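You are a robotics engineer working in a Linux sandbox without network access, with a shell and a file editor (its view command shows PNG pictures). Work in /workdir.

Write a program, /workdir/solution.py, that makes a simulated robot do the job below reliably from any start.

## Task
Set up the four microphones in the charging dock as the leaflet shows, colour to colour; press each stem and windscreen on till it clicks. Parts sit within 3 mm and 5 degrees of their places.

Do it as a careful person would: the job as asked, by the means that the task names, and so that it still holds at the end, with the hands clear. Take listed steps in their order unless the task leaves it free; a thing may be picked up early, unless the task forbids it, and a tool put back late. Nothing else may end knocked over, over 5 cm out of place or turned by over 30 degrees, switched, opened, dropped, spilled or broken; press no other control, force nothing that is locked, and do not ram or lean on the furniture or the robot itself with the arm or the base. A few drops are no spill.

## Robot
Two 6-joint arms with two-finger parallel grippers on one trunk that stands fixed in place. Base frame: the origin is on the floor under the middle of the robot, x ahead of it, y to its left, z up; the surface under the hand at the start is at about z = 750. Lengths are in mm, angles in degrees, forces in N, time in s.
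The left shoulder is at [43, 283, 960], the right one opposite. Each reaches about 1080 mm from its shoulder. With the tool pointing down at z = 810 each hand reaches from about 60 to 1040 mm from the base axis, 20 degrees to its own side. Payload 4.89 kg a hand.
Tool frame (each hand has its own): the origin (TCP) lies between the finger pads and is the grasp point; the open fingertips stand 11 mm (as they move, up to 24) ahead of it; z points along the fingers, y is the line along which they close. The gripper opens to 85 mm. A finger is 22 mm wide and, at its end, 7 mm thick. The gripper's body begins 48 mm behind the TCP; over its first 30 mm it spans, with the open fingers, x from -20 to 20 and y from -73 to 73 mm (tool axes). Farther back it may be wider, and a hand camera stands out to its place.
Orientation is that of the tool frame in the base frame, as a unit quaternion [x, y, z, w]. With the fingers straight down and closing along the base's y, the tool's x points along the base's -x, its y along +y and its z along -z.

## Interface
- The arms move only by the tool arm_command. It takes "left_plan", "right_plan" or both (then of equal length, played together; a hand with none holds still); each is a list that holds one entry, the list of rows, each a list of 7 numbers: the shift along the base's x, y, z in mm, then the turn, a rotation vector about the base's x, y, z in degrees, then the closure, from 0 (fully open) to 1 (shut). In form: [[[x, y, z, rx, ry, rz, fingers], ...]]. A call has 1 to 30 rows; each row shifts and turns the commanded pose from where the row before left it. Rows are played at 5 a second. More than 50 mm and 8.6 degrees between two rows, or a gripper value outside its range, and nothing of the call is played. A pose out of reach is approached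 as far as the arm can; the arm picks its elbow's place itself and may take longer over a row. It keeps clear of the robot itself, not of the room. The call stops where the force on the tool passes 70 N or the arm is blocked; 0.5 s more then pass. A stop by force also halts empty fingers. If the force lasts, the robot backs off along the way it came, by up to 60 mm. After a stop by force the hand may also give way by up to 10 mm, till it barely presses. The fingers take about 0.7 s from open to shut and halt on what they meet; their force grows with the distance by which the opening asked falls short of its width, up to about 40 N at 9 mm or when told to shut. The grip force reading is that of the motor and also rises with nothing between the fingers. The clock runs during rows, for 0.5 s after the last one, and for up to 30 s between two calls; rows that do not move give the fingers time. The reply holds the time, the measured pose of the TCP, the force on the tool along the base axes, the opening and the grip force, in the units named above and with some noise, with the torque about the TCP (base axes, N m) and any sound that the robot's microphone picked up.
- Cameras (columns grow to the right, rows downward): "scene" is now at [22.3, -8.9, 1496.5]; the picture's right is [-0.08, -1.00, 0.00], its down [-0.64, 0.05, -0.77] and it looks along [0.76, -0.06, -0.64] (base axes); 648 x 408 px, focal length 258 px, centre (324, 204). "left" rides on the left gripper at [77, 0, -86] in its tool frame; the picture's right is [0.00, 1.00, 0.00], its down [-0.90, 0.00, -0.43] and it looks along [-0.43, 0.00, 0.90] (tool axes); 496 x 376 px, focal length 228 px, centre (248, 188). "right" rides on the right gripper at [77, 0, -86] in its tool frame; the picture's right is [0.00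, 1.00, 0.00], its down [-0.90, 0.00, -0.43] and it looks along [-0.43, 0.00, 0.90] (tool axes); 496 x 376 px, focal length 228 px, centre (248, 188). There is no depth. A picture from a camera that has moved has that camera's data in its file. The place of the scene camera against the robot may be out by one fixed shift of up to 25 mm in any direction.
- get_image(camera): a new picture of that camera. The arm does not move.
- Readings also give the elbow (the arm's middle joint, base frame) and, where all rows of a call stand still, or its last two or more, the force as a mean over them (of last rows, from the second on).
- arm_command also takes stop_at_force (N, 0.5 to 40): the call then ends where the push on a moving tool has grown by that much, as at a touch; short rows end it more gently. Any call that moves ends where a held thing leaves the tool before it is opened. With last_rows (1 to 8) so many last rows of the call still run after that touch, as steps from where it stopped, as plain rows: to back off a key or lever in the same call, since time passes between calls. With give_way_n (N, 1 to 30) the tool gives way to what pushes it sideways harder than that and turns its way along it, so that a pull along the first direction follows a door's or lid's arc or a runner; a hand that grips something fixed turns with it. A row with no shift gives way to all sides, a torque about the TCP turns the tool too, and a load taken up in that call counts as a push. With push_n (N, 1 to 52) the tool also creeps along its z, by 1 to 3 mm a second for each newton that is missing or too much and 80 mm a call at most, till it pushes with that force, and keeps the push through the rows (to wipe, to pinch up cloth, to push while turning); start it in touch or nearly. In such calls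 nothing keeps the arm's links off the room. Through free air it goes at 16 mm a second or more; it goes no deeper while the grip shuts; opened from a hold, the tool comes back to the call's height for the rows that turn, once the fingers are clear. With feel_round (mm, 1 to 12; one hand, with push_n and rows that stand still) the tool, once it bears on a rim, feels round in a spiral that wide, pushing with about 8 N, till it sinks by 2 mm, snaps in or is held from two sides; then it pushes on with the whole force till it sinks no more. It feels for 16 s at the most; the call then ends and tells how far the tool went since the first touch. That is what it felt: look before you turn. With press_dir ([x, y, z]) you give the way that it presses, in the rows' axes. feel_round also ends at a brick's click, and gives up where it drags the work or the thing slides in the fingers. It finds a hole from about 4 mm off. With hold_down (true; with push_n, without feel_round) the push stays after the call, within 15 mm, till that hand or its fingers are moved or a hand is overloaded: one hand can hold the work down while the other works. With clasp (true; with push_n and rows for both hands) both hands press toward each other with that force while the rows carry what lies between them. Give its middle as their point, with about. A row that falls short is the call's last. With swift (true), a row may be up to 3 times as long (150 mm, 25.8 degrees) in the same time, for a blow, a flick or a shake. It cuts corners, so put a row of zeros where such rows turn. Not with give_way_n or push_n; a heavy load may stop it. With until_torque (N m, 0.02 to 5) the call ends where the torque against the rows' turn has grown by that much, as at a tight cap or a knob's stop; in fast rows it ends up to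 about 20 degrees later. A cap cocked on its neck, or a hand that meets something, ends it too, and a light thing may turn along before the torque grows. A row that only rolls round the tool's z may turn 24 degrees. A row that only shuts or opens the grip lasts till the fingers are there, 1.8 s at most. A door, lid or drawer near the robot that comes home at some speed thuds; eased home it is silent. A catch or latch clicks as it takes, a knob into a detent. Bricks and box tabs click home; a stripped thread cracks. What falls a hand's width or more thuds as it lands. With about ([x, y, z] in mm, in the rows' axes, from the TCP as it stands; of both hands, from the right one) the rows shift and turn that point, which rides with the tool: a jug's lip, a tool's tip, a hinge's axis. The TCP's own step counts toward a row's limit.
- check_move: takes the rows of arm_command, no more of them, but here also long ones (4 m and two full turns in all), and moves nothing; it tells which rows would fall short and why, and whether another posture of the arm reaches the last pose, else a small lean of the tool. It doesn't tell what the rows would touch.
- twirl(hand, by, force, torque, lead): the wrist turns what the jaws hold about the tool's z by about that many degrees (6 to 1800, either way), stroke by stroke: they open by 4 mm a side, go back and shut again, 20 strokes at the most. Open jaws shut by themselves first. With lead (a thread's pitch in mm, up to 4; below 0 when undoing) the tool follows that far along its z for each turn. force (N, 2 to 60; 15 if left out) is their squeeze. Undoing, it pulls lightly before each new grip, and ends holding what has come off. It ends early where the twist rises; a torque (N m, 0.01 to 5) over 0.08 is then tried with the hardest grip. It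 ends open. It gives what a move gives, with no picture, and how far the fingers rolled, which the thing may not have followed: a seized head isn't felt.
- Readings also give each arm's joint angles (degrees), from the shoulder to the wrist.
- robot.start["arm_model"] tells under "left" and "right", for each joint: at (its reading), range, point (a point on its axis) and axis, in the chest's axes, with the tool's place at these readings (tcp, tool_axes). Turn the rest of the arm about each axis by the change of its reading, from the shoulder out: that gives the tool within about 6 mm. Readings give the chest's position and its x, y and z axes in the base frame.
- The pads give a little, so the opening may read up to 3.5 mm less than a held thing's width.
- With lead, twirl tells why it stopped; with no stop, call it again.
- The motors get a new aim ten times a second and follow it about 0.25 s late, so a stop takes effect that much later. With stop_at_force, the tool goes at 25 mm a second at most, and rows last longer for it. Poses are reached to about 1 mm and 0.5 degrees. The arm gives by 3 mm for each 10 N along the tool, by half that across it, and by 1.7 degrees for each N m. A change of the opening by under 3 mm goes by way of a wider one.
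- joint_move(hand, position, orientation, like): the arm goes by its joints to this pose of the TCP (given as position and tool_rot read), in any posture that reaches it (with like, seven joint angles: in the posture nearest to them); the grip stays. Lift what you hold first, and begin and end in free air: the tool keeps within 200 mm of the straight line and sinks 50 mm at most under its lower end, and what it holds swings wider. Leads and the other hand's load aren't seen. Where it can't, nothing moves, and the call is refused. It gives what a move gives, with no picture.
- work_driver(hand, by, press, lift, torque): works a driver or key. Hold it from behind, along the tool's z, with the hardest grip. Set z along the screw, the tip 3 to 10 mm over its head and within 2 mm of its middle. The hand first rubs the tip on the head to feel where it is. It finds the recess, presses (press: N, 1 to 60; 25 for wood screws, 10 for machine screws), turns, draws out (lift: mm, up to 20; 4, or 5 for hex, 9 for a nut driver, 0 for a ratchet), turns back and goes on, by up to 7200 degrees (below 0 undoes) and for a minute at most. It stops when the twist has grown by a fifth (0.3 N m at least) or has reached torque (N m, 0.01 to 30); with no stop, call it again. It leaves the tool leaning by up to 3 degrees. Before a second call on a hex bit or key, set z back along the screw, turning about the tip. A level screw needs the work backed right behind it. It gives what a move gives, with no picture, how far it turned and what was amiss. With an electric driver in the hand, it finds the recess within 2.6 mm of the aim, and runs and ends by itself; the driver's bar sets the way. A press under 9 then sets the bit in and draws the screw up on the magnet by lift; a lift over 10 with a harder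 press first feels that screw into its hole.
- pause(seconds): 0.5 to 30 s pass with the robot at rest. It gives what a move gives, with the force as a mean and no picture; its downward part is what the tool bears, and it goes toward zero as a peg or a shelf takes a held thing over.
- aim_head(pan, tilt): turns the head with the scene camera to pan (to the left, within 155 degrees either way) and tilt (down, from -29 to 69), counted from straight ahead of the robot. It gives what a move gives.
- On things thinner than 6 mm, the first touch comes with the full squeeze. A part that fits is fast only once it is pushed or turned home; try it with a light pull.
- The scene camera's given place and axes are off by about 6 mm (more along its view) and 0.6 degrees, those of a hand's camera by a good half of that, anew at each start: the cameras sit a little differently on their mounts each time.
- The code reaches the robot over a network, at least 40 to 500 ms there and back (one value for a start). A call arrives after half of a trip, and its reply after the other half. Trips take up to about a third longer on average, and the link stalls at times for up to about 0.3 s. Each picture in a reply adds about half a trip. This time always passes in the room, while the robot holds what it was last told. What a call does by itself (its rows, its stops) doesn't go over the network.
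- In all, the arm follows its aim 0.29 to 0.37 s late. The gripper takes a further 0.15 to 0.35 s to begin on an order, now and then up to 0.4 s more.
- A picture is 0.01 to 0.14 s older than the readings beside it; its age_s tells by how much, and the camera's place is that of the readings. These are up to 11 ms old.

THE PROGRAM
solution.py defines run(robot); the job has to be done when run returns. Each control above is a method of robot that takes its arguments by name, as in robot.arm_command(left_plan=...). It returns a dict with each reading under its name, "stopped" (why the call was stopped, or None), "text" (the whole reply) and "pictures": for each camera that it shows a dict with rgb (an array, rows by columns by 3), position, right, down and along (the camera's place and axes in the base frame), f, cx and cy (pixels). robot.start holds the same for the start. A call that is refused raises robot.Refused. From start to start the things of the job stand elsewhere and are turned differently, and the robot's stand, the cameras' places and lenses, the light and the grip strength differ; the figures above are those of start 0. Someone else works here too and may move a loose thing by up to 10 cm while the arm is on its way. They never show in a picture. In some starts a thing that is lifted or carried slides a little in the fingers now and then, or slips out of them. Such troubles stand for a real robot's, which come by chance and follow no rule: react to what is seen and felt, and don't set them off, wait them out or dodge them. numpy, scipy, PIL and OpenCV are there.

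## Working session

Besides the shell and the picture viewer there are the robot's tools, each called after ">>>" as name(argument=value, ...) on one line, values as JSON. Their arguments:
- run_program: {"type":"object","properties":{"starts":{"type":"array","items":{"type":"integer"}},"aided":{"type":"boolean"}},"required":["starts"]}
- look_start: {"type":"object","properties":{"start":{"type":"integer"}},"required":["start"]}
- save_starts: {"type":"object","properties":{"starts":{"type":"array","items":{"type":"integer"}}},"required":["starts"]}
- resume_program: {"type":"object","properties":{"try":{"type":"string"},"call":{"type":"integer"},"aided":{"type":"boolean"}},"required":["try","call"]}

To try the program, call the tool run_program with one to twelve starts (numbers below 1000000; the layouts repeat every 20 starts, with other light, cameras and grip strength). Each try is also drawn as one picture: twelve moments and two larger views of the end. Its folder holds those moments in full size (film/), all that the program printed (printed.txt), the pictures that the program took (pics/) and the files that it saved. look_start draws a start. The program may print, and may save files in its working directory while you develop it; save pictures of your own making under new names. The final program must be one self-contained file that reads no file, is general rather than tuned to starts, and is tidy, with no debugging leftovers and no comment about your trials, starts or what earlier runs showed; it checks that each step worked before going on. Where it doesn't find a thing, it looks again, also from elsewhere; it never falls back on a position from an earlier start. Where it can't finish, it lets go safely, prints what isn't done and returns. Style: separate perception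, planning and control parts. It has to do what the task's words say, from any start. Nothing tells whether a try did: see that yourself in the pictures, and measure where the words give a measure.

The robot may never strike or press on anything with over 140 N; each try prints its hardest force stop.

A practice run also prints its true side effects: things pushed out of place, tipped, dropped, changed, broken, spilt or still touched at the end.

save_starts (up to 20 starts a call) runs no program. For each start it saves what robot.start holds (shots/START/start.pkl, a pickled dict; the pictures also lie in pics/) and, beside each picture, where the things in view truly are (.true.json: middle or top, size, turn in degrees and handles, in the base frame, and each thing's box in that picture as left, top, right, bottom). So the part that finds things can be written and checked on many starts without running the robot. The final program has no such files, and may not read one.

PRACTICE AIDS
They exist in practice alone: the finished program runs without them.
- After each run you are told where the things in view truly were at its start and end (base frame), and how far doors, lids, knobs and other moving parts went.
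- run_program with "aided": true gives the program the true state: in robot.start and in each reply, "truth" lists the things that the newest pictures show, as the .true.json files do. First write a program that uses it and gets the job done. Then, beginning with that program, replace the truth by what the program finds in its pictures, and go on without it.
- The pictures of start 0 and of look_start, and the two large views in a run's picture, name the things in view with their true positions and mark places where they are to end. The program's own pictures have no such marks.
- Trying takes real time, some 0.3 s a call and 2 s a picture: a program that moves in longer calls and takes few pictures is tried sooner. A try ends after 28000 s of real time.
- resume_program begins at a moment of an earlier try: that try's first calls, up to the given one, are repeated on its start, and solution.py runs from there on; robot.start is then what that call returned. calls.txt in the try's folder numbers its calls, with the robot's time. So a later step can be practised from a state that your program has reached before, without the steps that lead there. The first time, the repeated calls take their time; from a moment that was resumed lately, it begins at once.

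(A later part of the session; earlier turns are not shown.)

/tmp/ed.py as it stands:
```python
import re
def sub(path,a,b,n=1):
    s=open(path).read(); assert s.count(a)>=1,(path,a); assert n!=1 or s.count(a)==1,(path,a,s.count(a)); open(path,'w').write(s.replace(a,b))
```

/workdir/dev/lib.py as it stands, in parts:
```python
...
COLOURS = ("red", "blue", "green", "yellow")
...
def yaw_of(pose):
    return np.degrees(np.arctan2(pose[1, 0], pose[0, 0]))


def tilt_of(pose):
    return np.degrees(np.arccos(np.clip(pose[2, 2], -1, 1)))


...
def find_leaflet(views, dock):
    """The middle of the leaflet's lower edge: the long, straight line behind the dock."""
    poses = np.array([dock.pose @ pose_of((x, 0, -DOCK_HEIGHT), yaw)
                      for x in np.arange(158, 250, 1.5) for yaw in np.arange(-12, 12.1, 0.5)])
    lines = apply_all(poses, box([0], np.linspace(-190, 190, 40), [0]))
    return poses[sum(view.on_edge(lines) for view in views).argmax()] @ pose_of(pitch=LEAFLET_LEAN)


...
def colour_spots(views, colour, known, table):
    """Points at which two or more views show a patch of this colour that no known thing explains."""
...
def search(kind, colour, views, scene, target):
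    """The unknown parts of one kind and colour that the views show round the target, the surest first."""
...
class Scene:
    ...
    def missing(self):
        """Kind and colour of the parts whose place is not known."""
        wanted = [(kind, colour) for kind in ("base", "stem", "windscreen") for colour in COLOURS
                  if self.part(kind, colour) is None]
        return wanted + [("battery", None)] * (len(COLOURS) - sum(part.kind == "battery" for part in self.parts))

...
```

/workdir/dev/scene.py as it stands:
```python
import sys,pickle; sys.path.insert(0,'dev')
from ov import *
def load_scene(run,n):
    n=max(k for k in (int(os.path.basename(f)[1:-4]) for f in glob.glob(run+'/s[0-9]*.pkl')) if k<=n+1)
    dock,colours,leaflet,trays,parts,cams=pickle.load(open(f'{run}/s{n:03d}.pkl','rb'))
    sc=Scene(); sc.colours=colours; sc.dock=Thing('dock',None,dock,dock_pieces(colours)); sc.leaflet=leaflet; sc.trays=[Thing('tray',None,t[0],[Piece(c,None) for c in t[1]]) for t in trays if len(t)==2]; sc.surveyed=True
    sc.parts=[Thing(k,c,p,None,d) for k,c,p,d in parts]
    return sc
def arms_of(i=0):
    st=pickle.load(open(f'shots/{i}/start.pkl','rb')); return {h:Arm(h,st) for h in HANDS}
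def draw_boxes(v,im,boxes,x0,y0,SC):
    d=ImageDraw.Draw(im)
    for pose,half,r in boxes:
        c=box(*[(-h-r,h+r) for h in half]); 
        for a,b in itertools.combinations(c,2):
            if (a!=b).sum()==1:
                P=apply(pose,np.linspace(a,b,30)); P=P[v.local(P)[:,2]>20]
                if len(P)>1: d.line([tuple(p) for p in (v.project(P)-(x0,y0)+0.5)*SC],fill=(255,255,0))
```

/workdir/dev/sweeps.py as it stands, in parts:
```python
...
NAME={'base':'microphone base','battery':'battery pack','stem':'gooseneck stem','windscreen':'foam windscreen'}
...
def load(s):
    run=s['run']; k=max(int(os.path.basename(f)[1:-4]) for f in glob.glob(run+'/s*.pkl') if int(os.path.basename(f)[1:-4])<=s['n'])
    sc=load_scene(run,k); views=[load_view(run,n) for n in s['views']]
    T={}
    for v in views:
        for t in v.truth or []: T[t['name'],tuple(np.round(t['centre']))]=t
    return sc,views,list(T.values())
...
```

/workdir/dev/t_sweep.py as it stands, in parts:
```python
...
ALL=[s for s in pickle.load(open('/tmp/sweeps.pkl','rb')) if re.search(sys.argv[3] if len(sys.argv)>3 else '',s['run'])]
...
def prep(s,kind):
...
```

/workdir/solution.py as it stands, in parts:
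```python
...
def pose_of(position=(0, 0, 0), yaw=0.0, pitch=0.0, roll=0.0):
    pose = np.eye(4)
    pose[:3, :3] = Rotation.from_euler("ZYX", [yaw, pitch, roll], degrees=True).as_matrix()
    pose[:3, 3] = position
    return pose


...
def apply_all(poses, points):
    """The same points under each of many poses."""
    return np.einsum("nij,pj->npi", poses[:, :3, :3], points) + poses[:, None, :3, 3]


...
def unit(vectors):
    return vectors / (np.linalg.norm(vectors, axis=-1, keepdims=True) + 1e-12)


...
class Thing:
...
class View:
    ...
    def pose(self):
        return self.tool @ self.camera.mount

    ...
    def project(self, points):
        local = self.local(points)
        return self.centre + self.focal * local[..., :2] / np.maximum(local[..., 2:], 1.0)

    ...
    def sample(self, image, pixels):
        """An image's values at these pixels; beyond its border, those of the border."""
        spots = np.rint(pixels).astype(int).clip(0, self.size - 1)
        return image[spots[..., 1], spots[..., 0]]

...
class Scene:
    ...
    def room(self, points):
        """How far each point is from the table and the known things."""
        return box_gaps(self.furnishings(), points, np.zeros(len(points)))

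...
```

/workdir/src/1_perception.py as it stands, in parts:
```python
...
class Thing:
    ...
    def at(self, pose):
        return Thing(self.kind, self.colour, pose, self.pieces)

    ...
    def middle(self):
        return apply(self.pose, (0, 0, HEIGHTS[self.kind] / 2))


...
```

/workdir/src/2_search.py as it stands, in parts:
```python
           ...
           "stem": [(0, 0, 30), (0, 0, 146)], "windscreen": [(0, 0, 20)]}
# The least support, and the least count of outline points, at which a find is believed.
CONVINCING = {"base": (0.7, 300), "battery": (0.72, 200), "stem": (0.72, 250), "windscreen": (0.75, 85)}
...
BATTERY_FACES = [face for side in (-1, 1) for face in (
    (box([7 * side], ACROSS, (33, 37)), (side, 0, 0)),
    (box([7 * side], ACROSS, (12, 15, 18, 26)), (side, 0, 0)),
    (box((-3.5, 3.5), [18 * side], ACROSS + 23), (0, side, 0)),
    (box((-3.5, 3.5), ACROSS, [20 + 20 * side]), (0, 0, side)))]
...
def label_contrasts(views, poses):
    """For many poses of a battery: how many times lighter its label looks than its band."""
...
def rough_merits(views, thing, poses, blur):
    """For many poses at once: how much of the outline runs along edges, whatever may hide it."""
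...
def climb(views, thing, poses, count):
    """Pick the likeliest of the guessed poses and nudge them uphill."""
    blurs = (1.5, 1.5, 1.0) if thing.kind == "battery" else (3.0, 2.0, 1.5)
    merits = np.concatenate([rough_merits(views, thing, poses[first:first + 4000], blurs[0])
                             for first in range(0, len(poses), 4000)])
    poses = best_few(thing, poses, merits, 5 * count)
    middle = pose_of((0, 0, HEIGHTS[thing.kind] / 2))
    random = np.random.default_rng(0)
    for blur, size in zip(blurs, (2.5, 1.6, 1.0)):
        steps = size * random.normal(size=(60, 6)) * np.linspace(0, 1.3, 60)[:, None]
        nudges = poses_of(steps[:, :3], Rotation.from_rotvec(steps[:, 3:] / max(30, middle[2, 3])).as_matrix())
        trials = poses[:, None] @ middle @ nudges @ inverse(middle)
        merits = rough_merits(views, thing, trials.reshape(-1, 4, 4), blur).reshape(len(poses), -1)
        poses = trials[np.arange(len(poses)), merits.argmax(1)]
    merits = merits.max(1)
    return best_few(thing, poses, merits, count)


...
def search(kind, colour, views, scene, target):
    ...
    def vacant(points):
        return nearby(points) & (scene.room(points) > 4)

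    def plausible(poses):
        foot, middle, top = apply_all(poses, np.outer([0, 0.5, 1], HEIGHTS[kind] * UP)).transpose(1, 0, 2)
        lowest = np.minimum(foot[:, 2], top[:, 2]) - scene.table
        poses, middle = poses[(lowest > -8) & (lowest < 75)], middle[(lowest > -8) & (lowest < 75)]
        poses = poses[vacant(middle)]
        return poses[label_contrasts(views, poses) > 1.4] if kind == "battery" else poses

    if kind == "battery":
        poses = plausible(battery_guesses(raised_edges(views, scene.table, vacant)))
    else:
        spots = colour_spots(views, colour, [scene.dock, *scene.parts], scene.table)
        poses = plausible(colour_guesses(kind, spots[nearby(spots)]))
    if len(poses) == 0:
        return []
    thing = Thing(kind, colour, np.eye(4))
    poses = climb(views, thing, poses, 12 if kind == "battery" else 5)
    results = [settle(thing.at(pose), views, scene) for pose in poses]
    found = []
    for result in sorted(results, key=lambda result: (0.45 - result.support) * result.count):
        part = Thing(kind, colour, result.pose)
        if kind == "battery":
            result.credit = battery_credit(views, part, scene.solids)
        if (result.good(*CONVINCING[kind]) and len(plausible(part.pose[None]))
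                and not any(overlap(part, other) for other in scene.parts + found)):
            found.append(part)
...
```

View /tmp/a0.png

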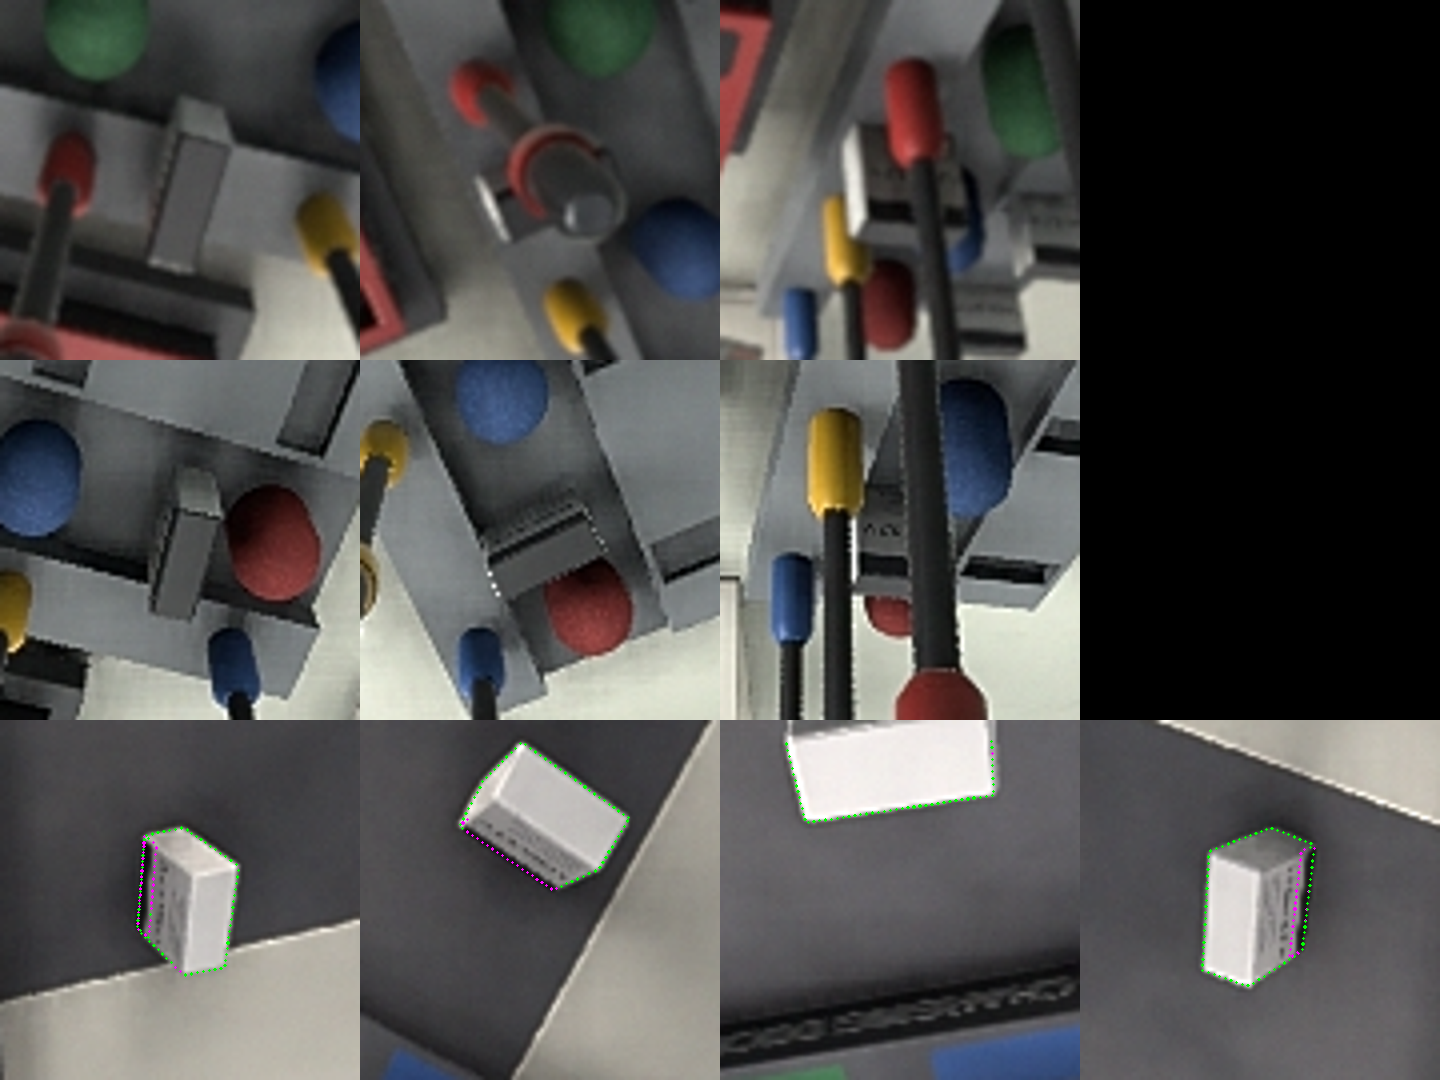

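View /tmp/a1.png

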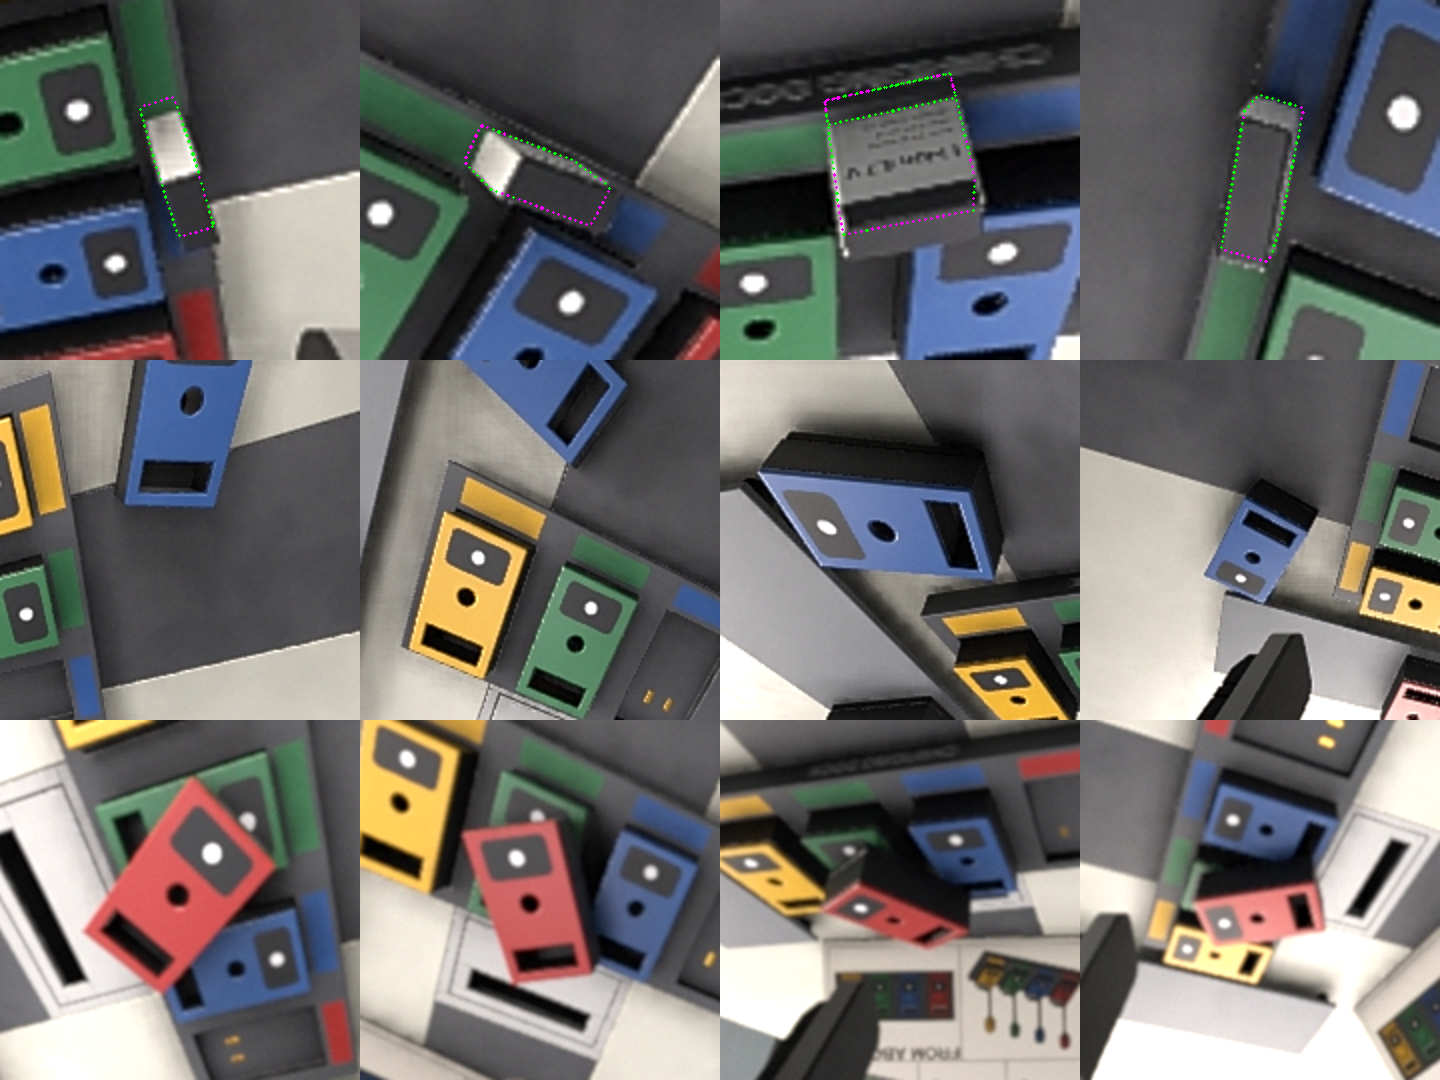

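```bash
cd /workdir && export OMP_NUM_THREADS=1 OPENBLAS_NUM_THREADS=1 && cat > /tmp/x.py <<'E'
import sys; sys.path.insert(0,'dev')
sys.argv=['','base']
from t_sweep import *
for idx,col in ((88,'blue'),(49,'red'),(165,None)):
    s=ALL[idx]; sc,views,true,O=prep(s,'base'); c=O[0][0]; col=col or sc.missing()[0][1]
    sp=colour_spots(views,col,[sc.dock,*sc.parts],sc.table); print(idx,c,'spots',sp.round().tolist())
    old=lib.settle
    def st(thing,views,scene):
        r=old(thing,views,scene); t=thing.at(r.pose)
        print('  ',thing.middle.round(),round(tilt_of(thing.pose)),round(yaw_of(thing.pose)),'->',t.middle.round(1),round(tilt_of(r.pose),1),round(yaw_of(r.pose)),'s',round(r.support,2),r.count); return r
    lib.settle=st; lib.search('base',col,views,sc,s['target']); lib.settle=old
    print([t for t in s['truth'] if np.linalg.norm(t['centre']-c)<3])
E
python3 /tmp/x.py
```

```text
88 [ 674. -199.  767.] spots [[676.0, -189.0, 781.0], [1049.0, -182.0, 793.0], [1057.0, -179.0, 816.0], [1041.0, -25.0, 787.0], [1049.0, -33.0, 806.0], [1075.0, -32.0, 853.0], [692.0, -190.0, 765.0], [681.0, -219.0, 765.0], [712.0, -86.0, 920.0], [1067.0, -180.0, 813.0], [1070.0, -177.0, 804.0], [1106.0, -196.0, 804.0]]
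   [1047. -192.  812.] 79 -87 -> [1055.3 -198.6  818.4] 87.9 -116 s 0.54 81
   [1049. -192.  812.] 77 81 -> [1057.7 -198.7  808.7] 106.2 -179 s 0.53 77
   [1045. -183.  807.] 49 48 -> [1042.7 -189.7  802.9] 60.5 48 s 0.11 93
   [1048. -191.  810.] 78 -161 -> [1048.8 -195.6  808.6] 85.4 145 s 0.2 88
   [1051. -190.  817.] 90 -44 -> [1050.4 -192.3  817.2] 104.1 22 s 0.18 80
[{'name': 'microphone base', 'centre': [674.0, -199.0, 767.0], 'size': [50.0, 88.0, 34.0], 'yaw': -16.0, 'tilt': 0, 'foot_top_z': [750.0, 784.0]}]
49 [ 819. -151.  813.] spots [[816.0, -157.0, 825.0], [1024.0, -201.0, 804.0], [1046.0, -54.0, 796.0], [1056.0, -64.0, 810.0], [1082.0, -67.0, 858.0], [993.0, -79.0, 930.0], [817.0, -267.0, 752.0], [1026.0, -201.0, 819.0], [1071.0, -9.0, 824.0], [1089.0, -58.0, 780.0], [1013.0, -198.0, 806.0], [1113.0, -59.0, 929.0], [1074.0, -60.0, 940.0]]
   [1019. -214.  819.] 98 144 -> [1033.9 -210.8  814.1] 95.6 160 s 0.4 122
   [1019. -214.  818.] 99 -39 -> [1033.1 -210.9  810.1] 95.7 -21 s 0.41 122
   [1016. -216.  823.] 89 -41 -> [1016.7 -219.7  819.5] 91.1 -41 s 0.16 170
   [1032. -185.  822.] 81 -75 -> [1041.3 -185.   828.2] 91.7 -162 s 0.6 106
   [1014. -215.  816.] 88 -38 -> [1030.7 -210.5  811.1] 93.8 -22 s 0.35 104
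[{'name': 'microphone base', 'centre': [819.0, -151.0, 813.0], 'size': [50.0, 88.0, 34.0], 'yaw': -58.0, 'tilt': 0, 'foot_top_z': [796.0, 830.0]}]
165 [624. -33. 767.] spots [[1033.0, -226.0, 794.0], [1031.0, -221.0, 815.0], [630.0, -47.0, 797.0], [1013.0, -71.0, 787.0], [1025.0, -79.0, 804.0], [1050.0, -74.0, 851.0], [1095.0, -49.0, 931.0], [635.0, -32.0, 792.0], [1043.0, -223.0, 814.0], [1023.0, 45.0, 835.0], [1046.0, 16.0, 869.0], [640.0, -30.0, 804.0], [1056.0, -233.0, 785.0], [633.0, -23.0, 802.0]]
   [624. -31. 773.] 17 -128 -> [627.3 -29.2 766.6] 0.0 -131 s 0.68 1077
   [643. -58. 802.] 101 -135 -> [644.3 -58.  801.1] 106.3 -131 s 0.22 332
   [626. -34. 774.] 18 -122 -> [627.2 -29.2 766.6] 0.0 -131 s 0.68 1076
   [619. -29. 777.] 34 -126 -> [627.2 -29.2 766.5] 0.0 -131 s 0.68 1076
   [640. -56. 796.] 102 44 -> [644.3 -58.  801.1] 106.3 49 s 0.22 332
[{'name': 'microphone base', 'centre': [624.0, -33.0, 767.0], 'size': [50.0, 88.0, 34.0], 'yaw': -41.0, 'tilt': 0, 'foot_top_z': [750.0, 784.0]}]
```

```bash
cd /workdir && export OMP_NUM_THREADS=1 OPENBLAS_NUM_THREADS=1 && cat > dev/t_sur1.py <<'E'
"""each survey sweep on its own, from an empty scene: t_sur1.py part kinds"""
import sys,time; sys.path.insert(0,'dev')
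from sweeps import *
SUR=pickle.load(open('/tmp/surveys.pkl','rb')); part=int(sys.argv[1]); R={}; t0=time.time()
for i,s in enumerate(SUR):
    if i%2!=part and part<2: continue
    sc,views,T=load(s); sc.parts=[]; sc.trays=[]; sc.surveyed=False; tg=np.array([*s['target'][:2],780])
    sc.leaflet=find_leaflet(views,sc.dock) if os.environ.get('L') else sc.leaflet
    for kind in sys.argv[2:]:
        true=[np.array(t['centre']) for t in T if t['name']==NAME[kind] and np.linalg.norm(np.array(t['centre'][:2])-tg[:2])<220]
        if not true: continue
        for colour in [None] if kind=='battery' else COLOURS:
            while (kind,colour) in sc.missing() and (found:=search(kind,colour,views,sc,tg)): sc.parts+=found[:sc.missing().count((kind,colour))]
        F=[p for p in sc.parts if p.kind==kind]
        for c in true:
            e=min([np.linalg.norm(p.middle-c)+tilt_of(p.pose) for p in F],default=99); k=(kind,'hit' if e<3 else 'off' if e<20 else 'miss'); R[k]=R.get(k,0)+1
            if e>=3: print(i,s['run'],s['n'],len(views),tg,kind,c,round(e,1),flush=True)
        for p in F:
            if min(np.linalg.norm(p.middle-t['centre']) for t in T if t['name']==NAME[kind])>10: print(i,'FALSE',p,p.middle.round(),flush=True); R[kind,'false']=R.get((kind,'false'),0)+1
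print(sorted(R.items()),round(time.time()-t0),'s')
E
(python3 dev/t_sur1.py 0 base stem windscreen battery > /tmp/s0.txt 2>&1 &); python3 dev/t_sur1.py 1 base stem windscreen battery > /tmp/s1.txt 2>&1; sleep 30; cat /tmp/s0.txt /tmp/s1.txt
```

```text
[(('base', 'hit'), 56)] 95 s
```

```bash
cd /workdir && sleep 45; cat /tmp/s0.txt; export OMP_NUM_THREADS=1 OPENBLAS_NUM_THREADS=1; python3 - <<'E'
import sys; sys.path.insert(0,'dev')
from ed import sub
P='src/2_search.py'
sub(P,"""    blurs = (1.5, 1.5, 1.0) if thing.kind == "battery" else (3.0, 2.0, 1.5)
    merits = np.concatenate([rough_merits(views, thing, poses[first:first + 4000], blurs[0])
""","""    stages = STAGES[thing.kind]
    merits = np.concatenate([rough_merits(views, thing, poses[first:first + 4000], stages[0][0])
""")
sub(P,"    for blur, size in zip(blurs, (2.5, 1.6, 1.0)):","    for blur, size in stages:")
sub(P,"""# The least support, and""","""# The blur of the pictures and the size of the nudges in each stage of improving a guess.
STAGES = {"base": ((6, 5), (6, 4), (4, 3), (3, 2), (1.5, 1)), "battery": ((1.5, 2.5), (1.5, 1.6), (1, 1)),
          "stem": ((3, 2.5), (3, 2.5), (2, 1.6), (1.5, 1)), "windscreen": ((3, 2.5), (2, 1.6), (1.5, 1))}
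# The least support, and""")
sub(P,"""        poses, middle = poses[(lowest > -8) & (lowest < 75)], middle[(lowest > -8) & (lowest < 75)]
        poses = poses[vacant(middle)]
""","""        kept = np.flatnonzero((lowest > -8) & (lowest < 75))
        kept = kept[vacant(middle[kept])]
        poses = poses[kept[scene.room(top[kept]) > -7]]
""")
E
./build.sh final; cp dev/sol_012.py solution.py; python3 /tmp/x.py | grep -v spots; python3 dev/why2.py battery 252; python3 dev/why2.py stem 96
```

```text
[(('battery', 'hit'), 56), (('stem', 'hit'), 56), (('windscreen', 'hit'), 56)] 181 s
   [ 675. -200.  767.] 4 -108 -> [ 675.2 -200.6  767.2] 0.1 -106 s 0.76 1030
   [ 678. -197.  765.] 8 -104 -> [ 675.2 -200.6  767.2] 0.1 -106 s 0.76 1030
   [ 676. -193.  763.] 13 -108 -> [ 675.2 -200.6  767.2] 0.1 -106 s 0.76 1030
   [ 669. -203.  772.] 19 -112 -> [ 675.2 -200.6  767.2] 0.1 -106 s 0.76 1030
   [ 668. -228.  771.] 119 -104 -> [ 666.  -227.6  769.1] 116.7 -106 s 0.6 214
[{'name': 'microphone base', 'centre': [674.0, -199.0, 767.0], 'size': [50.0, 88.0, 34.0], 'yaw': -16.0, 'tilt': 0, 'foot_top_z': [750.0, 784.0]}]
   [ 821. -151.  814.] 4 30 -> [ 819.7 -151.3  813. ] 0.1 32 s 0.99 1148
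   [ 821. -151.  814.] 2 -146 -> [ 819.3 -151.4  813.2] 0.0 -148 s 0.72 1140
   [ 827. -154.  813.] 18 -146 -> [ 819.3 -151.4  813.2] 0.0 -148 s 0.72 1140
   [ 818. -143.  814.] 61 16 -> [ 816.8 -142.8  807.7] 56.6 11 s 0.19 972
   [1018. -213.  818.] 95 142 -> [1036.4 -211.1  817.2] 95.4 160 s 0.43 116
[{'name': 'microphone base', 'centre': [819.0, -151.0, 813.0], 'size': [50.0, 88.0, 34.0], 'yaw': -58.0, 'tilt': 0, 'foot_top_z': [796.0, 830.0]}]
   [622. -31. 767.] 12 46 -> [623.9 -33.  766.5] 0.0 49 s 1.14 1026
   [624. -31. 769.] 8 -133 -> [623.7 -33.3 766.5] 0.0 -131 s 0.81 1043
   [626. -37. 768.] 14 53 -> [623.9 -33.  766.5] 0.0 49 s 1.14 1026
   [621. -30. 772.] 25 -131 -> [623.7 -33.3 766.5] 0.0 -131 s 0.81 1043
   [620. -33. 776.] 25 -129 -> [623.7 -33.3 766.5] 0.0 -131 s 0.81 1043
[{'name': 'microphone base', 'centre': [624.0, -33.0, 767.0], 'size': [50.0, 88.0, 34.0], 'yaw': -41.0, 'tilt': 0, 'foot_top_z': [750.0, 784.0]}]
runs/013_start15 [165, 167, 169, 171] [(array([748., -79., 792.]), 0)] trays 2
room [15.55165653] missing [('battery', None)]
None []
runs/011_start15 [331, 333, 335, 337] [(array([ 666., -130.,  758.]), 90)] trays 2
room [7.40103934] missing [('stem', 'green')]
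   [ 667. -126.  755.] 90 -> [ 665.4 -124.7  757.9] 90.0 s 0.93 0.2 514 room [7.3] 
   [ 668. -126.  757.] 95 -> [ 665.4 -124.8  757.9] 90.0 s 0.93 0.2 511 room [7.3] 
   [ 666. -126.  763.] 91 -> [ 665.4 -124.7  757.9] 90.0 s 0.94 0.2 519 room [7.3] 
   [ 663. -127.  770.] 104 -> [ 665.4 -124.8  757.9] 90.0 s 0.93 0.2 512 room [7.3] 
green [(array([ 665., -125.,  758.]), 90)]
```

```bash
cd /workdir && export OMP_NUM_THREADS=1 OPENBLAS_NUM_THREADS=1 && python3 - <<'E'
import sys; sys.path.insert(0,'dev')
from ed import sub
P='src/2_search.py'
sub(P,"""    poses = climb(views, thing, poses, 12 if kind == "battery" else 5)
""","""    poses = climb(views, thing, poses, {"battery": 12, "base": 3}.get(kind, 5))
    if kind == "base":      # its outline is the same either way round
        poses = np.concatenate([poses, poses @ pose_of(yaw=180)])
""")
E
./build.sh final; cp dev/sol_012.py solution.py; cat > dev/rank.py <<'E'
import sys; sys.path.insert(0,'dev')
part=int(sys.argv[1]); sys.argv=['','battery']
from t_sweep import *
def rough_blemish(views,poses):
    tot=np.zeros(len(poses)); w=np.zeros(len(poses))+1e-6
    for view,(points,normal) in itertools.product(views,BATTERY_FACES):
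        P=apply_all(poses,points); px=view.project(P)
        vis=view.sample(view.open_to_view,px).all(1)&((unit(view.pose[:3,3]-P.mean(1))*(poses[:,:3,:3]@normal)).sum(1)>0.3)
        sh=np.log(view.sample(view.cues['light'],px).clip(0)+8)
        tot+=vis*np.abs(sh-np.median(sh,axis=1,keepdims=True)).clip(0,0.5).sum(1); w+=vis*len(points)
    return tot,w
OUT=[]; seen={}
for i,s in enumerate(ALL):
    O=[(c,t) for k,c,t in s['odd'] if k=='battery' and np.linalg.norm(c[:2]-s['target'][:2])<220]
    key=(s['run'],tuple(np.round(s['target'][:2]/60)),tuple(tuple(np.round(c/10)) for c,_ in O)); seen[key]=seen.get(key,0)+1
    if seen[key]>1 or not O or i%2!=part: continue
    sc,views,true,_=prep(s,'battery'); got={}
    def cl(views,thing,poses,count): got['p']=poses; return poses[:0]
    lib.climb=cl; lib.search('battery',None,views,sc,s['target'])
    P=got.get('p'); 
    if P is None: print(i,'no guesses'); continue
    th=Thing('battery',None,np.eye(4)); m=rough_merits(views,th,P,1.5); con=label_contrasts(views,P); bt,bw=rough_blemish(views,P)
    mid=apply_all(P,np.array([[0,0,20.]]))[:,0]; tl=np.degrees(np.arccos(P[:,2,2].clip(-1,1)))
    for c,t in O:
        near=(np.linalg.norm(mid-c,axis=1)<6)&(abs(tl-t)<16)
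        OUT.append(dict(i=i,c=c,t=t,P=P,m=m,con=con,bt=bt,bw=bw,near=near))
        print(i,s['run'][5:],len(views),c,t,'n',len(P),'near',near.sum(),'rank',near.any() and (m>m[near].max()).sum(),flush=True)
pickle.dump(OUT,open(f'/tmp/rank{part}.pkl','wb'))
E
(python3 dev/rank.py 0 > /tmp/s0.txt 2>&1 &); python3 dev/rank.py 1 > /tmp/s1.txt 2>&1; sleep 10; cat /tmp/s0.txt /tmp/s1.txt
```

```text
(no output)
```

```bash
cd /workdir && export OMP_NUM_THREADS=1 OPENBLAS_NUM_THREADS=1 && sed -i 's/^part=int(sys.argv\[1\]); /PT=int(sys.argv[1]); /; s/i%2!=part/i%2!=PT/; s/rank{part}/rank{PT}/' dev/rank.py; (python3 dev/rank.py 0 > /tmp/s0.txt 2>&1 &); python3 dev/rank.py 1 > /tmp/s1.txt 2>&1; sleep 15; cat /tmp/s0.txt /tmp/s1.txt
```

```text
42 011_start13 4 [ 923. -207.  757.] 90 n 3856 near 28 rank 0
68 011_start14 4 [593.  38. 757.] 90 n 4004 near 41 rank 0
92 011_start15 4 [674. -66. 770.] 180 n 2848 near 17 rank 0
94 011_start15 4 [674. -65. 770.] 180 n 3515 near 17 rank 0
96 011_start15 4 [674. -65. 770.] 180 n 3356 near 12 rank 0
102 011_start15 4 [671. -64. 770.] 180 n 1631 near 1 rank 186
104 011_start15 4 [671. -64. 770.] 180 n 2549 near 12 rank 0
110 011_start16 4 [ 830. -157.  811.] 52 n 2733 near 23 rank 0
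114 011_start16 4 [ 825. -139.  814.] 90 n 2421 near 38 rank 0
120 011_start16 4 [820. 109. 806.] 0 n 2728 near 17 rank 3
132 011_start16 4 [821. 103. 806.] 0 n 3073 near 5 rank 2
136 011_start16 4 [821. 103. 806.] 0 n 2960 near 7 rank 3
168 013_start13 4 [605. 193. 770.] 0 n 2226 near 13 rank 0
170 013_start13 3 [771. -59. 803.] 90 n 3201 near 56 rank 0
172 013_start13 4 [781. 150. 788.] 90 n 2760 near 24 rank 0
184 013_start13 4 [781. 150. 788.] 90 n 4441 near 19 rank 0
192 013_start13 4 [781. 150. 788.] 90 n 3377 near 37 rank 0
204 013_start14 2 [441. 126. 757.] 90 n 967 near 12 rank 0
252 013_start15 4 [748. -79. 792.] 0 n 2322 near 1 rank 1221
254 013_start15 4 [596. 240. 757.] 90 n 1176 near 35 rank 0
256 013_start15 4 [809.  72. 797.] 44 n 2056 near 13 rank 0
276 013_start16 3 [809. 191. 785.] 90 n 1398 near 12 rank 0
278 013_start16 3 [809. 191. 785.] 90 n 2360 near 13 rank 51
310 013_start16 4 [809. 191. 785.] 90 n 3669 near 22 rank 3
17 011_start13 4 [597.  86. 757.] 90 n 4448 near 48 rank 0
21 011_start13 3 [876. 136. 790.] 0 n 2514 near 0 rank False
23 011_start13 4 [876. 136. 790.] 0 n 2237 near 3 rank 1
43 011_start13 4 [ 923. -207.  757.] 90 n 3441 near 33 rank 0
51 011_start14 4 [593.  38. 757.] 90 n 2454 near 45 rank 0
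53 011_start14 4 [593.  38. 757.] 90 n 2184 near 27 rank 0
91 011_start15 4 [674. -66. 770.] 180 n 2654 near 9 rank 0
93 011_start15 4 [674. -66. 770.] 180 n 2550 near 15 rank 0
95 011_start15 4 [674. -65. 770.] 180 n 2988 near 18 rank 0
109 011_start16 4 [ 830. -157.  811.] 52 n 2408 near 18 rank 0
115 011_start16 4 [ 572. -104.  768.] 90 n 2912 near 27 rank 0
119 011_start16 3 [820. 109. 806.] 0 n 2067 near 0 rank False
123 011_start16 3 [821. 109. 806.] 0 n 2650 near 5 rank 542
125 011_start16 4 [820. 109. 806.] 0 n 2418 near 9 rank 2
127 011_start16 4 [820. 107. 806.] 0 n 1871 near 15 rank 0
131 011_start16 4 [821. 103. 806.] 0 n 1993 near 14 rank 0
133 011_start16 4 [821. 103. 806.] 0 n 2058 near 5 rank 39
135 011_start16 4 [821. 103. 806.] 0 n 1487 near 14 rank 0
145 011_start16 3 [821. 103. 806.] 0 n 1653 near 9 rank 0
171 013_start13 4 [771. -59. 803.] 90 n 4463 near 75 rank 0
195 013_start13 4 [605.   0. 770.] 0 n 3074 near 16 rank 0
211 013_start14 4 [441. 126. 757.] 90 n 2340 near 61 rank 0
253 013_start15 4 [748. -79. 792.] 0 n 2428 near 9 rank 0
257 013_start15 4 [809.  72. 797.] 44 n 2484 near 20 rank 0
271 013_start16 4 [638. 161. 757.] 90 n 2439 near 31 rank 0
273 013_start16 4 [638. 161. 757.] 90 n 2239 near 6 rank 0
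273 013_start16 4 [809. 191. 785.] 90 n 2239 near 28 rank 19
275 013_start16 4 [638. 161. 757.] 90 n 3006 near 31 rank 0
275 013_start16 4 [809. 191. 785.] 90 n 3006 near 15 rank 165
277 013_start16 4 [809. 191. 785.] 90 n 1051 near 11 rank 11
281 013_start16 4 [809. 191. 785.] 90 n 2255 near 19 rank 32
283 013_start16 4 [809. 191. 785.] 90 n 1501 near 17 rank 51
325 013_start16 4 [809. 191. 785.] 90 n 3516 near 28 rank 9
```

```bash
cd /workdir && python3 - <<'E'
import pickle,numpy as np
D=[d for p in (0,1) for d in pickle.load(open(f'/tmp/rank{p}.pkl','rb')) if d['near'].any()]
print([ (d['i'],round(d['m'][d['near']].max()),round(d['m'][~d['near']].max())) for d in D][:30])
def ev(f):
    r=[]
    for d in D:
        m=f(d); r.append((m[~d['near']]>m[d['near']].max()).sum())
    r=np.array(r); return round(np.log1p(r).sum(),1),(r>8).sum(),sorted(r.tolist())[-8:]
for a in (0,20,40,80,160):
  for b in (0,1,2,4):
    for c in (0.1,0.2):
      if b==0 and c==0.2: continue
      print(a,b,c,ev(lambda d:d['m']+a*np.log(d['con'])-b*(d['bt']-c*d['bw'])))
E
```

```text
[(42, 297, 212), (68, 397, 336), (92, 118, 83), (94, 133, 89), (96, 129, 82), (102, -103, 137), (104, 85, 39), (110, 128, 61), (114, 171, 53), (120, 52, 90), (132, 21, 32), (136, 20, 66), (168, 352, 312), (170, 112, 86), (172, 106, 92), (184, 56, 52), (192, 179, 116), (204, 229, 186), (252, -255, 15), (254, 215, 206), (256, 216, 87), (276, 102, 84), (278, -19, 95), (310, 72, 113), (17, 424, 390), (23, 61, 83), (43, 382, 262), (51, 396, 262), (53, 286, 249), (91, 227, 64)]
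0 0 0.1 (np.float64(53.7), np.int64(11), [32, 39, 51, 51, 165, 186, 542, 1221])
0 1 0.1 (np.float64(51.7), np.int64(9), [28, 32, 33, 53, 164, 183, 569, 1143])
0 1 0.2 (np.float64(51.5), np.int64(9), [28, 28, 33, 57, 157, 191, 544, 1187])
0 2 0.1 (np.float64(49.7), np.int64(9), [23, 25, 25, 56, 158, 186, 605, 1078])
0 2 0.2 (np.float64(48.3), np.int64(9), [21, 24, 25, 57, 156, 209, 568, 1141])
0 4 0.1 (np.float64(47.2), np.int64(9), [15, 17, 20, 63, 161, 202, 680, 974])
0 4 0.2 (np.float64(47.2), np.int64(9), [11, 14, 19, 66, 150, 235, 603, 1086])
20 0 0.1 (np.float64(54.0), np.int64(11), [29, 38, 40, 41, 158, 194, 575, 1194])
20 1 0.1 (np.float64(49.9), np.int64(10), [24, 27, 29, 38, 155, 191, 592, 1115])
20 1 0.2 (np.float64(51.3), np.int64(10), [24, 25, 29, 40, 151, 200, 580, 1151])
20 2 0.1 (np.float64(48.7), np.int64(9), [22, 22, 23, 44, 155, 197, 624, 1057])
20 2 0.2 (np.float64(47.6), np.int64(9), [19, 23, 23, 44, 150, 213, 586, 1123])
20 4 0.1 (np.float64(47.4), np.int64(9), [14, 16, 20, 55, 157, 209, 698, 943])
20 4 0.2 (np.float64(46.8), np.int64(9), [10, 13, 17, 58, 142, 243, 631, 1062])
40 0 0.1 (np.float64(53.6), np.int64(10), [26, 31, 35, 38, 153, 199, 606, 1152])
40 1 0.1 (np.float64(49.8), np.int64(10), [23, 25, 25, 32, 150, 201, 631, 1092])
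40 1 0.2 (np.float64(49.7), np.int64(10), [23, 24, 25, 35, 144, 205, 613, 1128])
40 2 0.1 (np.float64(47.0), np.int64(10), [20, 21, 21, 33, 148, 206, 658, 1027])
40 2 0.2 (np.float64(47.7), np.int64(10), [19, 21, 21, 36, 142, 215, 615, 1092])
40 4 0.1 (np.float64(46.7), np.int64(9), [13, 13, 17, 42, 154, 219, 717, 926])
40 4 0.2 (np.float64(46.0), np.int64(9), [9, 10, 15, 49, 136, 255, 660, 1046])
80 0 0.1 (np.float64(54.3), np.int64(10), [21, 28, 33, 37, 142, 217, 678, 1105])
80 1 0.1 (np.float64(48.9), np.int64(10), [17, 22, 23, 27, 141, 225, 702, 1044])
80 1 0.2 (np.float64(48.7), np.int64(10), [22, 22, 22, 27, 136, 232, 686, 1069])
80 2 0.1 (np.float64(47.3), np.int64(10), [19, 19, 22, 25, 138, 229, 726, 985])
80 2 0.2 (np.float64(46.5), np.int64(9), [19, 20, 21, 26, 133, 243, 684, 1037])
80 4 0.1 (np.float64(43.5), np.int64(8), [11, 11, 13, 27, 141, 244, 770, 885])
80 4 0.2 (np.float64(43.7), np.int64(8), [9, 9, 10, 35, 126, 275, 714, 984])
160 0 0.1 (np.float64(54.2), np.int64(10), [20, 24, 28, 61, 135, 251, 787, 985])
160 1 0.1 (np.float64(48.6), np.int64(9), [17, 19, 21, 45, 136, 260, 802, 918])
160 1 0.2 (np.float64(48.2), np.int64(9), [17, 20, 21, 45, 132, 267, 796, 946])
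160 2 0.1 (np.float64(46.9), np.int64(9), [14, 15, 18, 35, 134, 264, 815, 872])
160 2 0.2 (np.float64(46.8), np.int64(10), [14, 17, 18, 33, 126, 277, 808, 912])
160 4 0.1 (np.float64(44.6), np.int64(9), [12, 14, 16, 17, 127, 277, 795, 857])
160 4 0.2 (np.float64(43.8), np.int64(9), [11, 13, 14, 21, 117, 303, 816, 880])
```

```bash
cd /workdir && grep -h -v '^ \|^==\|^cpu\|^-' runs/00[89]*/printed.txt runs/01[02]*/printed.txt | sort | uniq -c | sort -rn | head -30; ls runs/012_start57; grep -c "no longer" runs/*/printed.txt
```

```text
     11 All four microphones are set up.
      2 yellow base: the fingers did not get down to it
      2 green stem: it slipped out of the fingers
      2 green base: it slipped out of the fingers
      2 blue windscreen: there is no clear way for the left hand
      1 yellow base: it slipped out of the fingers
      1 red stem: the left hand was held up (it fell short)
      1 blue windscreen: the fingers did not get down to it
      1 blue stem: it would not go in
      1 blue battery: it does not seem to sit right
calls.txt
film
film.png
pics
printed.txt
solution.py
runs/003_start0/printed.txt:0
runs/004_start0/printed.txt:0
runs/004_start5/printed.txt:0
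runs/005_start0/printed.txt:0
runs/006_start2/printed.txt:0
runs/006_start4/printed.txt:0
runs/006_start6/printed.txt:0
runs/006_start7/printed.txt:0
runs/008_start0/printed.txt:0
runs/008_start1/printed.txt:0
runs/008_start10/printed.txt:0
runs/008_start17/printed.txt:0
runs/008_start2/printed.txt:0
runs/008_start7/printed.txt:0
runs/009_start2/printed.txt:0
runs/009_start4/printed.txt:0
runs/010_start11/printed.txt:0
runs/010_start12/printed.txt:0
runs/010_start3/printed.txt:0
runs/010_start5/printed.txt:0
runs/010_start8/printed.txt:0
runs/010_start9/printed.txt:0
runs/011_start13/printed.txt:3
runs/011_start14/printed.txt:0
runs/011_start15/printed.txt:1
runs/011_start16/printed.txt:1
runs/012_start40/printed.txt:0
runs/012_start42/printed.txt:0
runs/012_start57/printed.txt:0
runs/013_start13/printed.txt:0
runs/013_start14/printed.txt:1
runs/013_start15/printed.txt:0
runs/013_start16/printed.txt:3
runs/014_start16/printed.txt:0
```

```bash
cd /workdir && python3 - <<'E'
import json,glob,collections
C=collections.Counter()
for f in glob.glob('shots/*/pics/*.true.json'):
    d=json.load(open(f))
    for t in d['things']: C[t['name']]+=1
print(C); print(json.dumps(d)[:900])
E
tail -30 runs/012_start57/printed.txt
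```

```text
Counter({'microphone base': 480, 'battery pack': 480, 'gooseneck stem': 480, 'foam windscreen': 480})
{"time_s": 0.0, "things": [{"name": "microphone base", "centre": [840.0, -369.0, 787.0], "size": [50.0, 88.0, 34.0], "yaw": -1.0, "tilt": 0, "foot_top_z": [770.0, 804.0], "box": [0, 244, 44, 270]}, {"name": "battery pack", "centre": [677.0, 144.0, 790.0], "size": [36.0, 14.0, 40.0], "yaw": -88.0, "tilt": 0, "foot_top_z": [770.0, 810.0], "box": [219, 191, 238, 205]}, {"name": "microphone base", "centre": [684.0, -368.0, 787.0], "size": [50.0, 88.0, 34.0], "yaw": -1.0, "tilt": 0, "foot_top_z": [770.0, 804.0], "box": [0, 186, 18, 214]}, {"name": "battery pack", "centre": [755.0, 147.0, 790.0], "size": [36.0, 14.0, 40.0], "yaw": -88.0, "tilt": 0, "foot_top_z": [770.0, 810.0], "box": [222, 222, 240, 237]}, {"name": "microphone base", "centre": [918.0, -370.0, 787.0], "size": [50.0, 88.0, 34.0], "yaw": -1.0, "tilt": 0, "foot_top_z": [770.0, 804.0], "box": [2, 268, 55, 293]}, {"name": "battery 
green base: it slipped out of the fingers
green stem: it slipped out of the fingers
All four microphones are set up.
```

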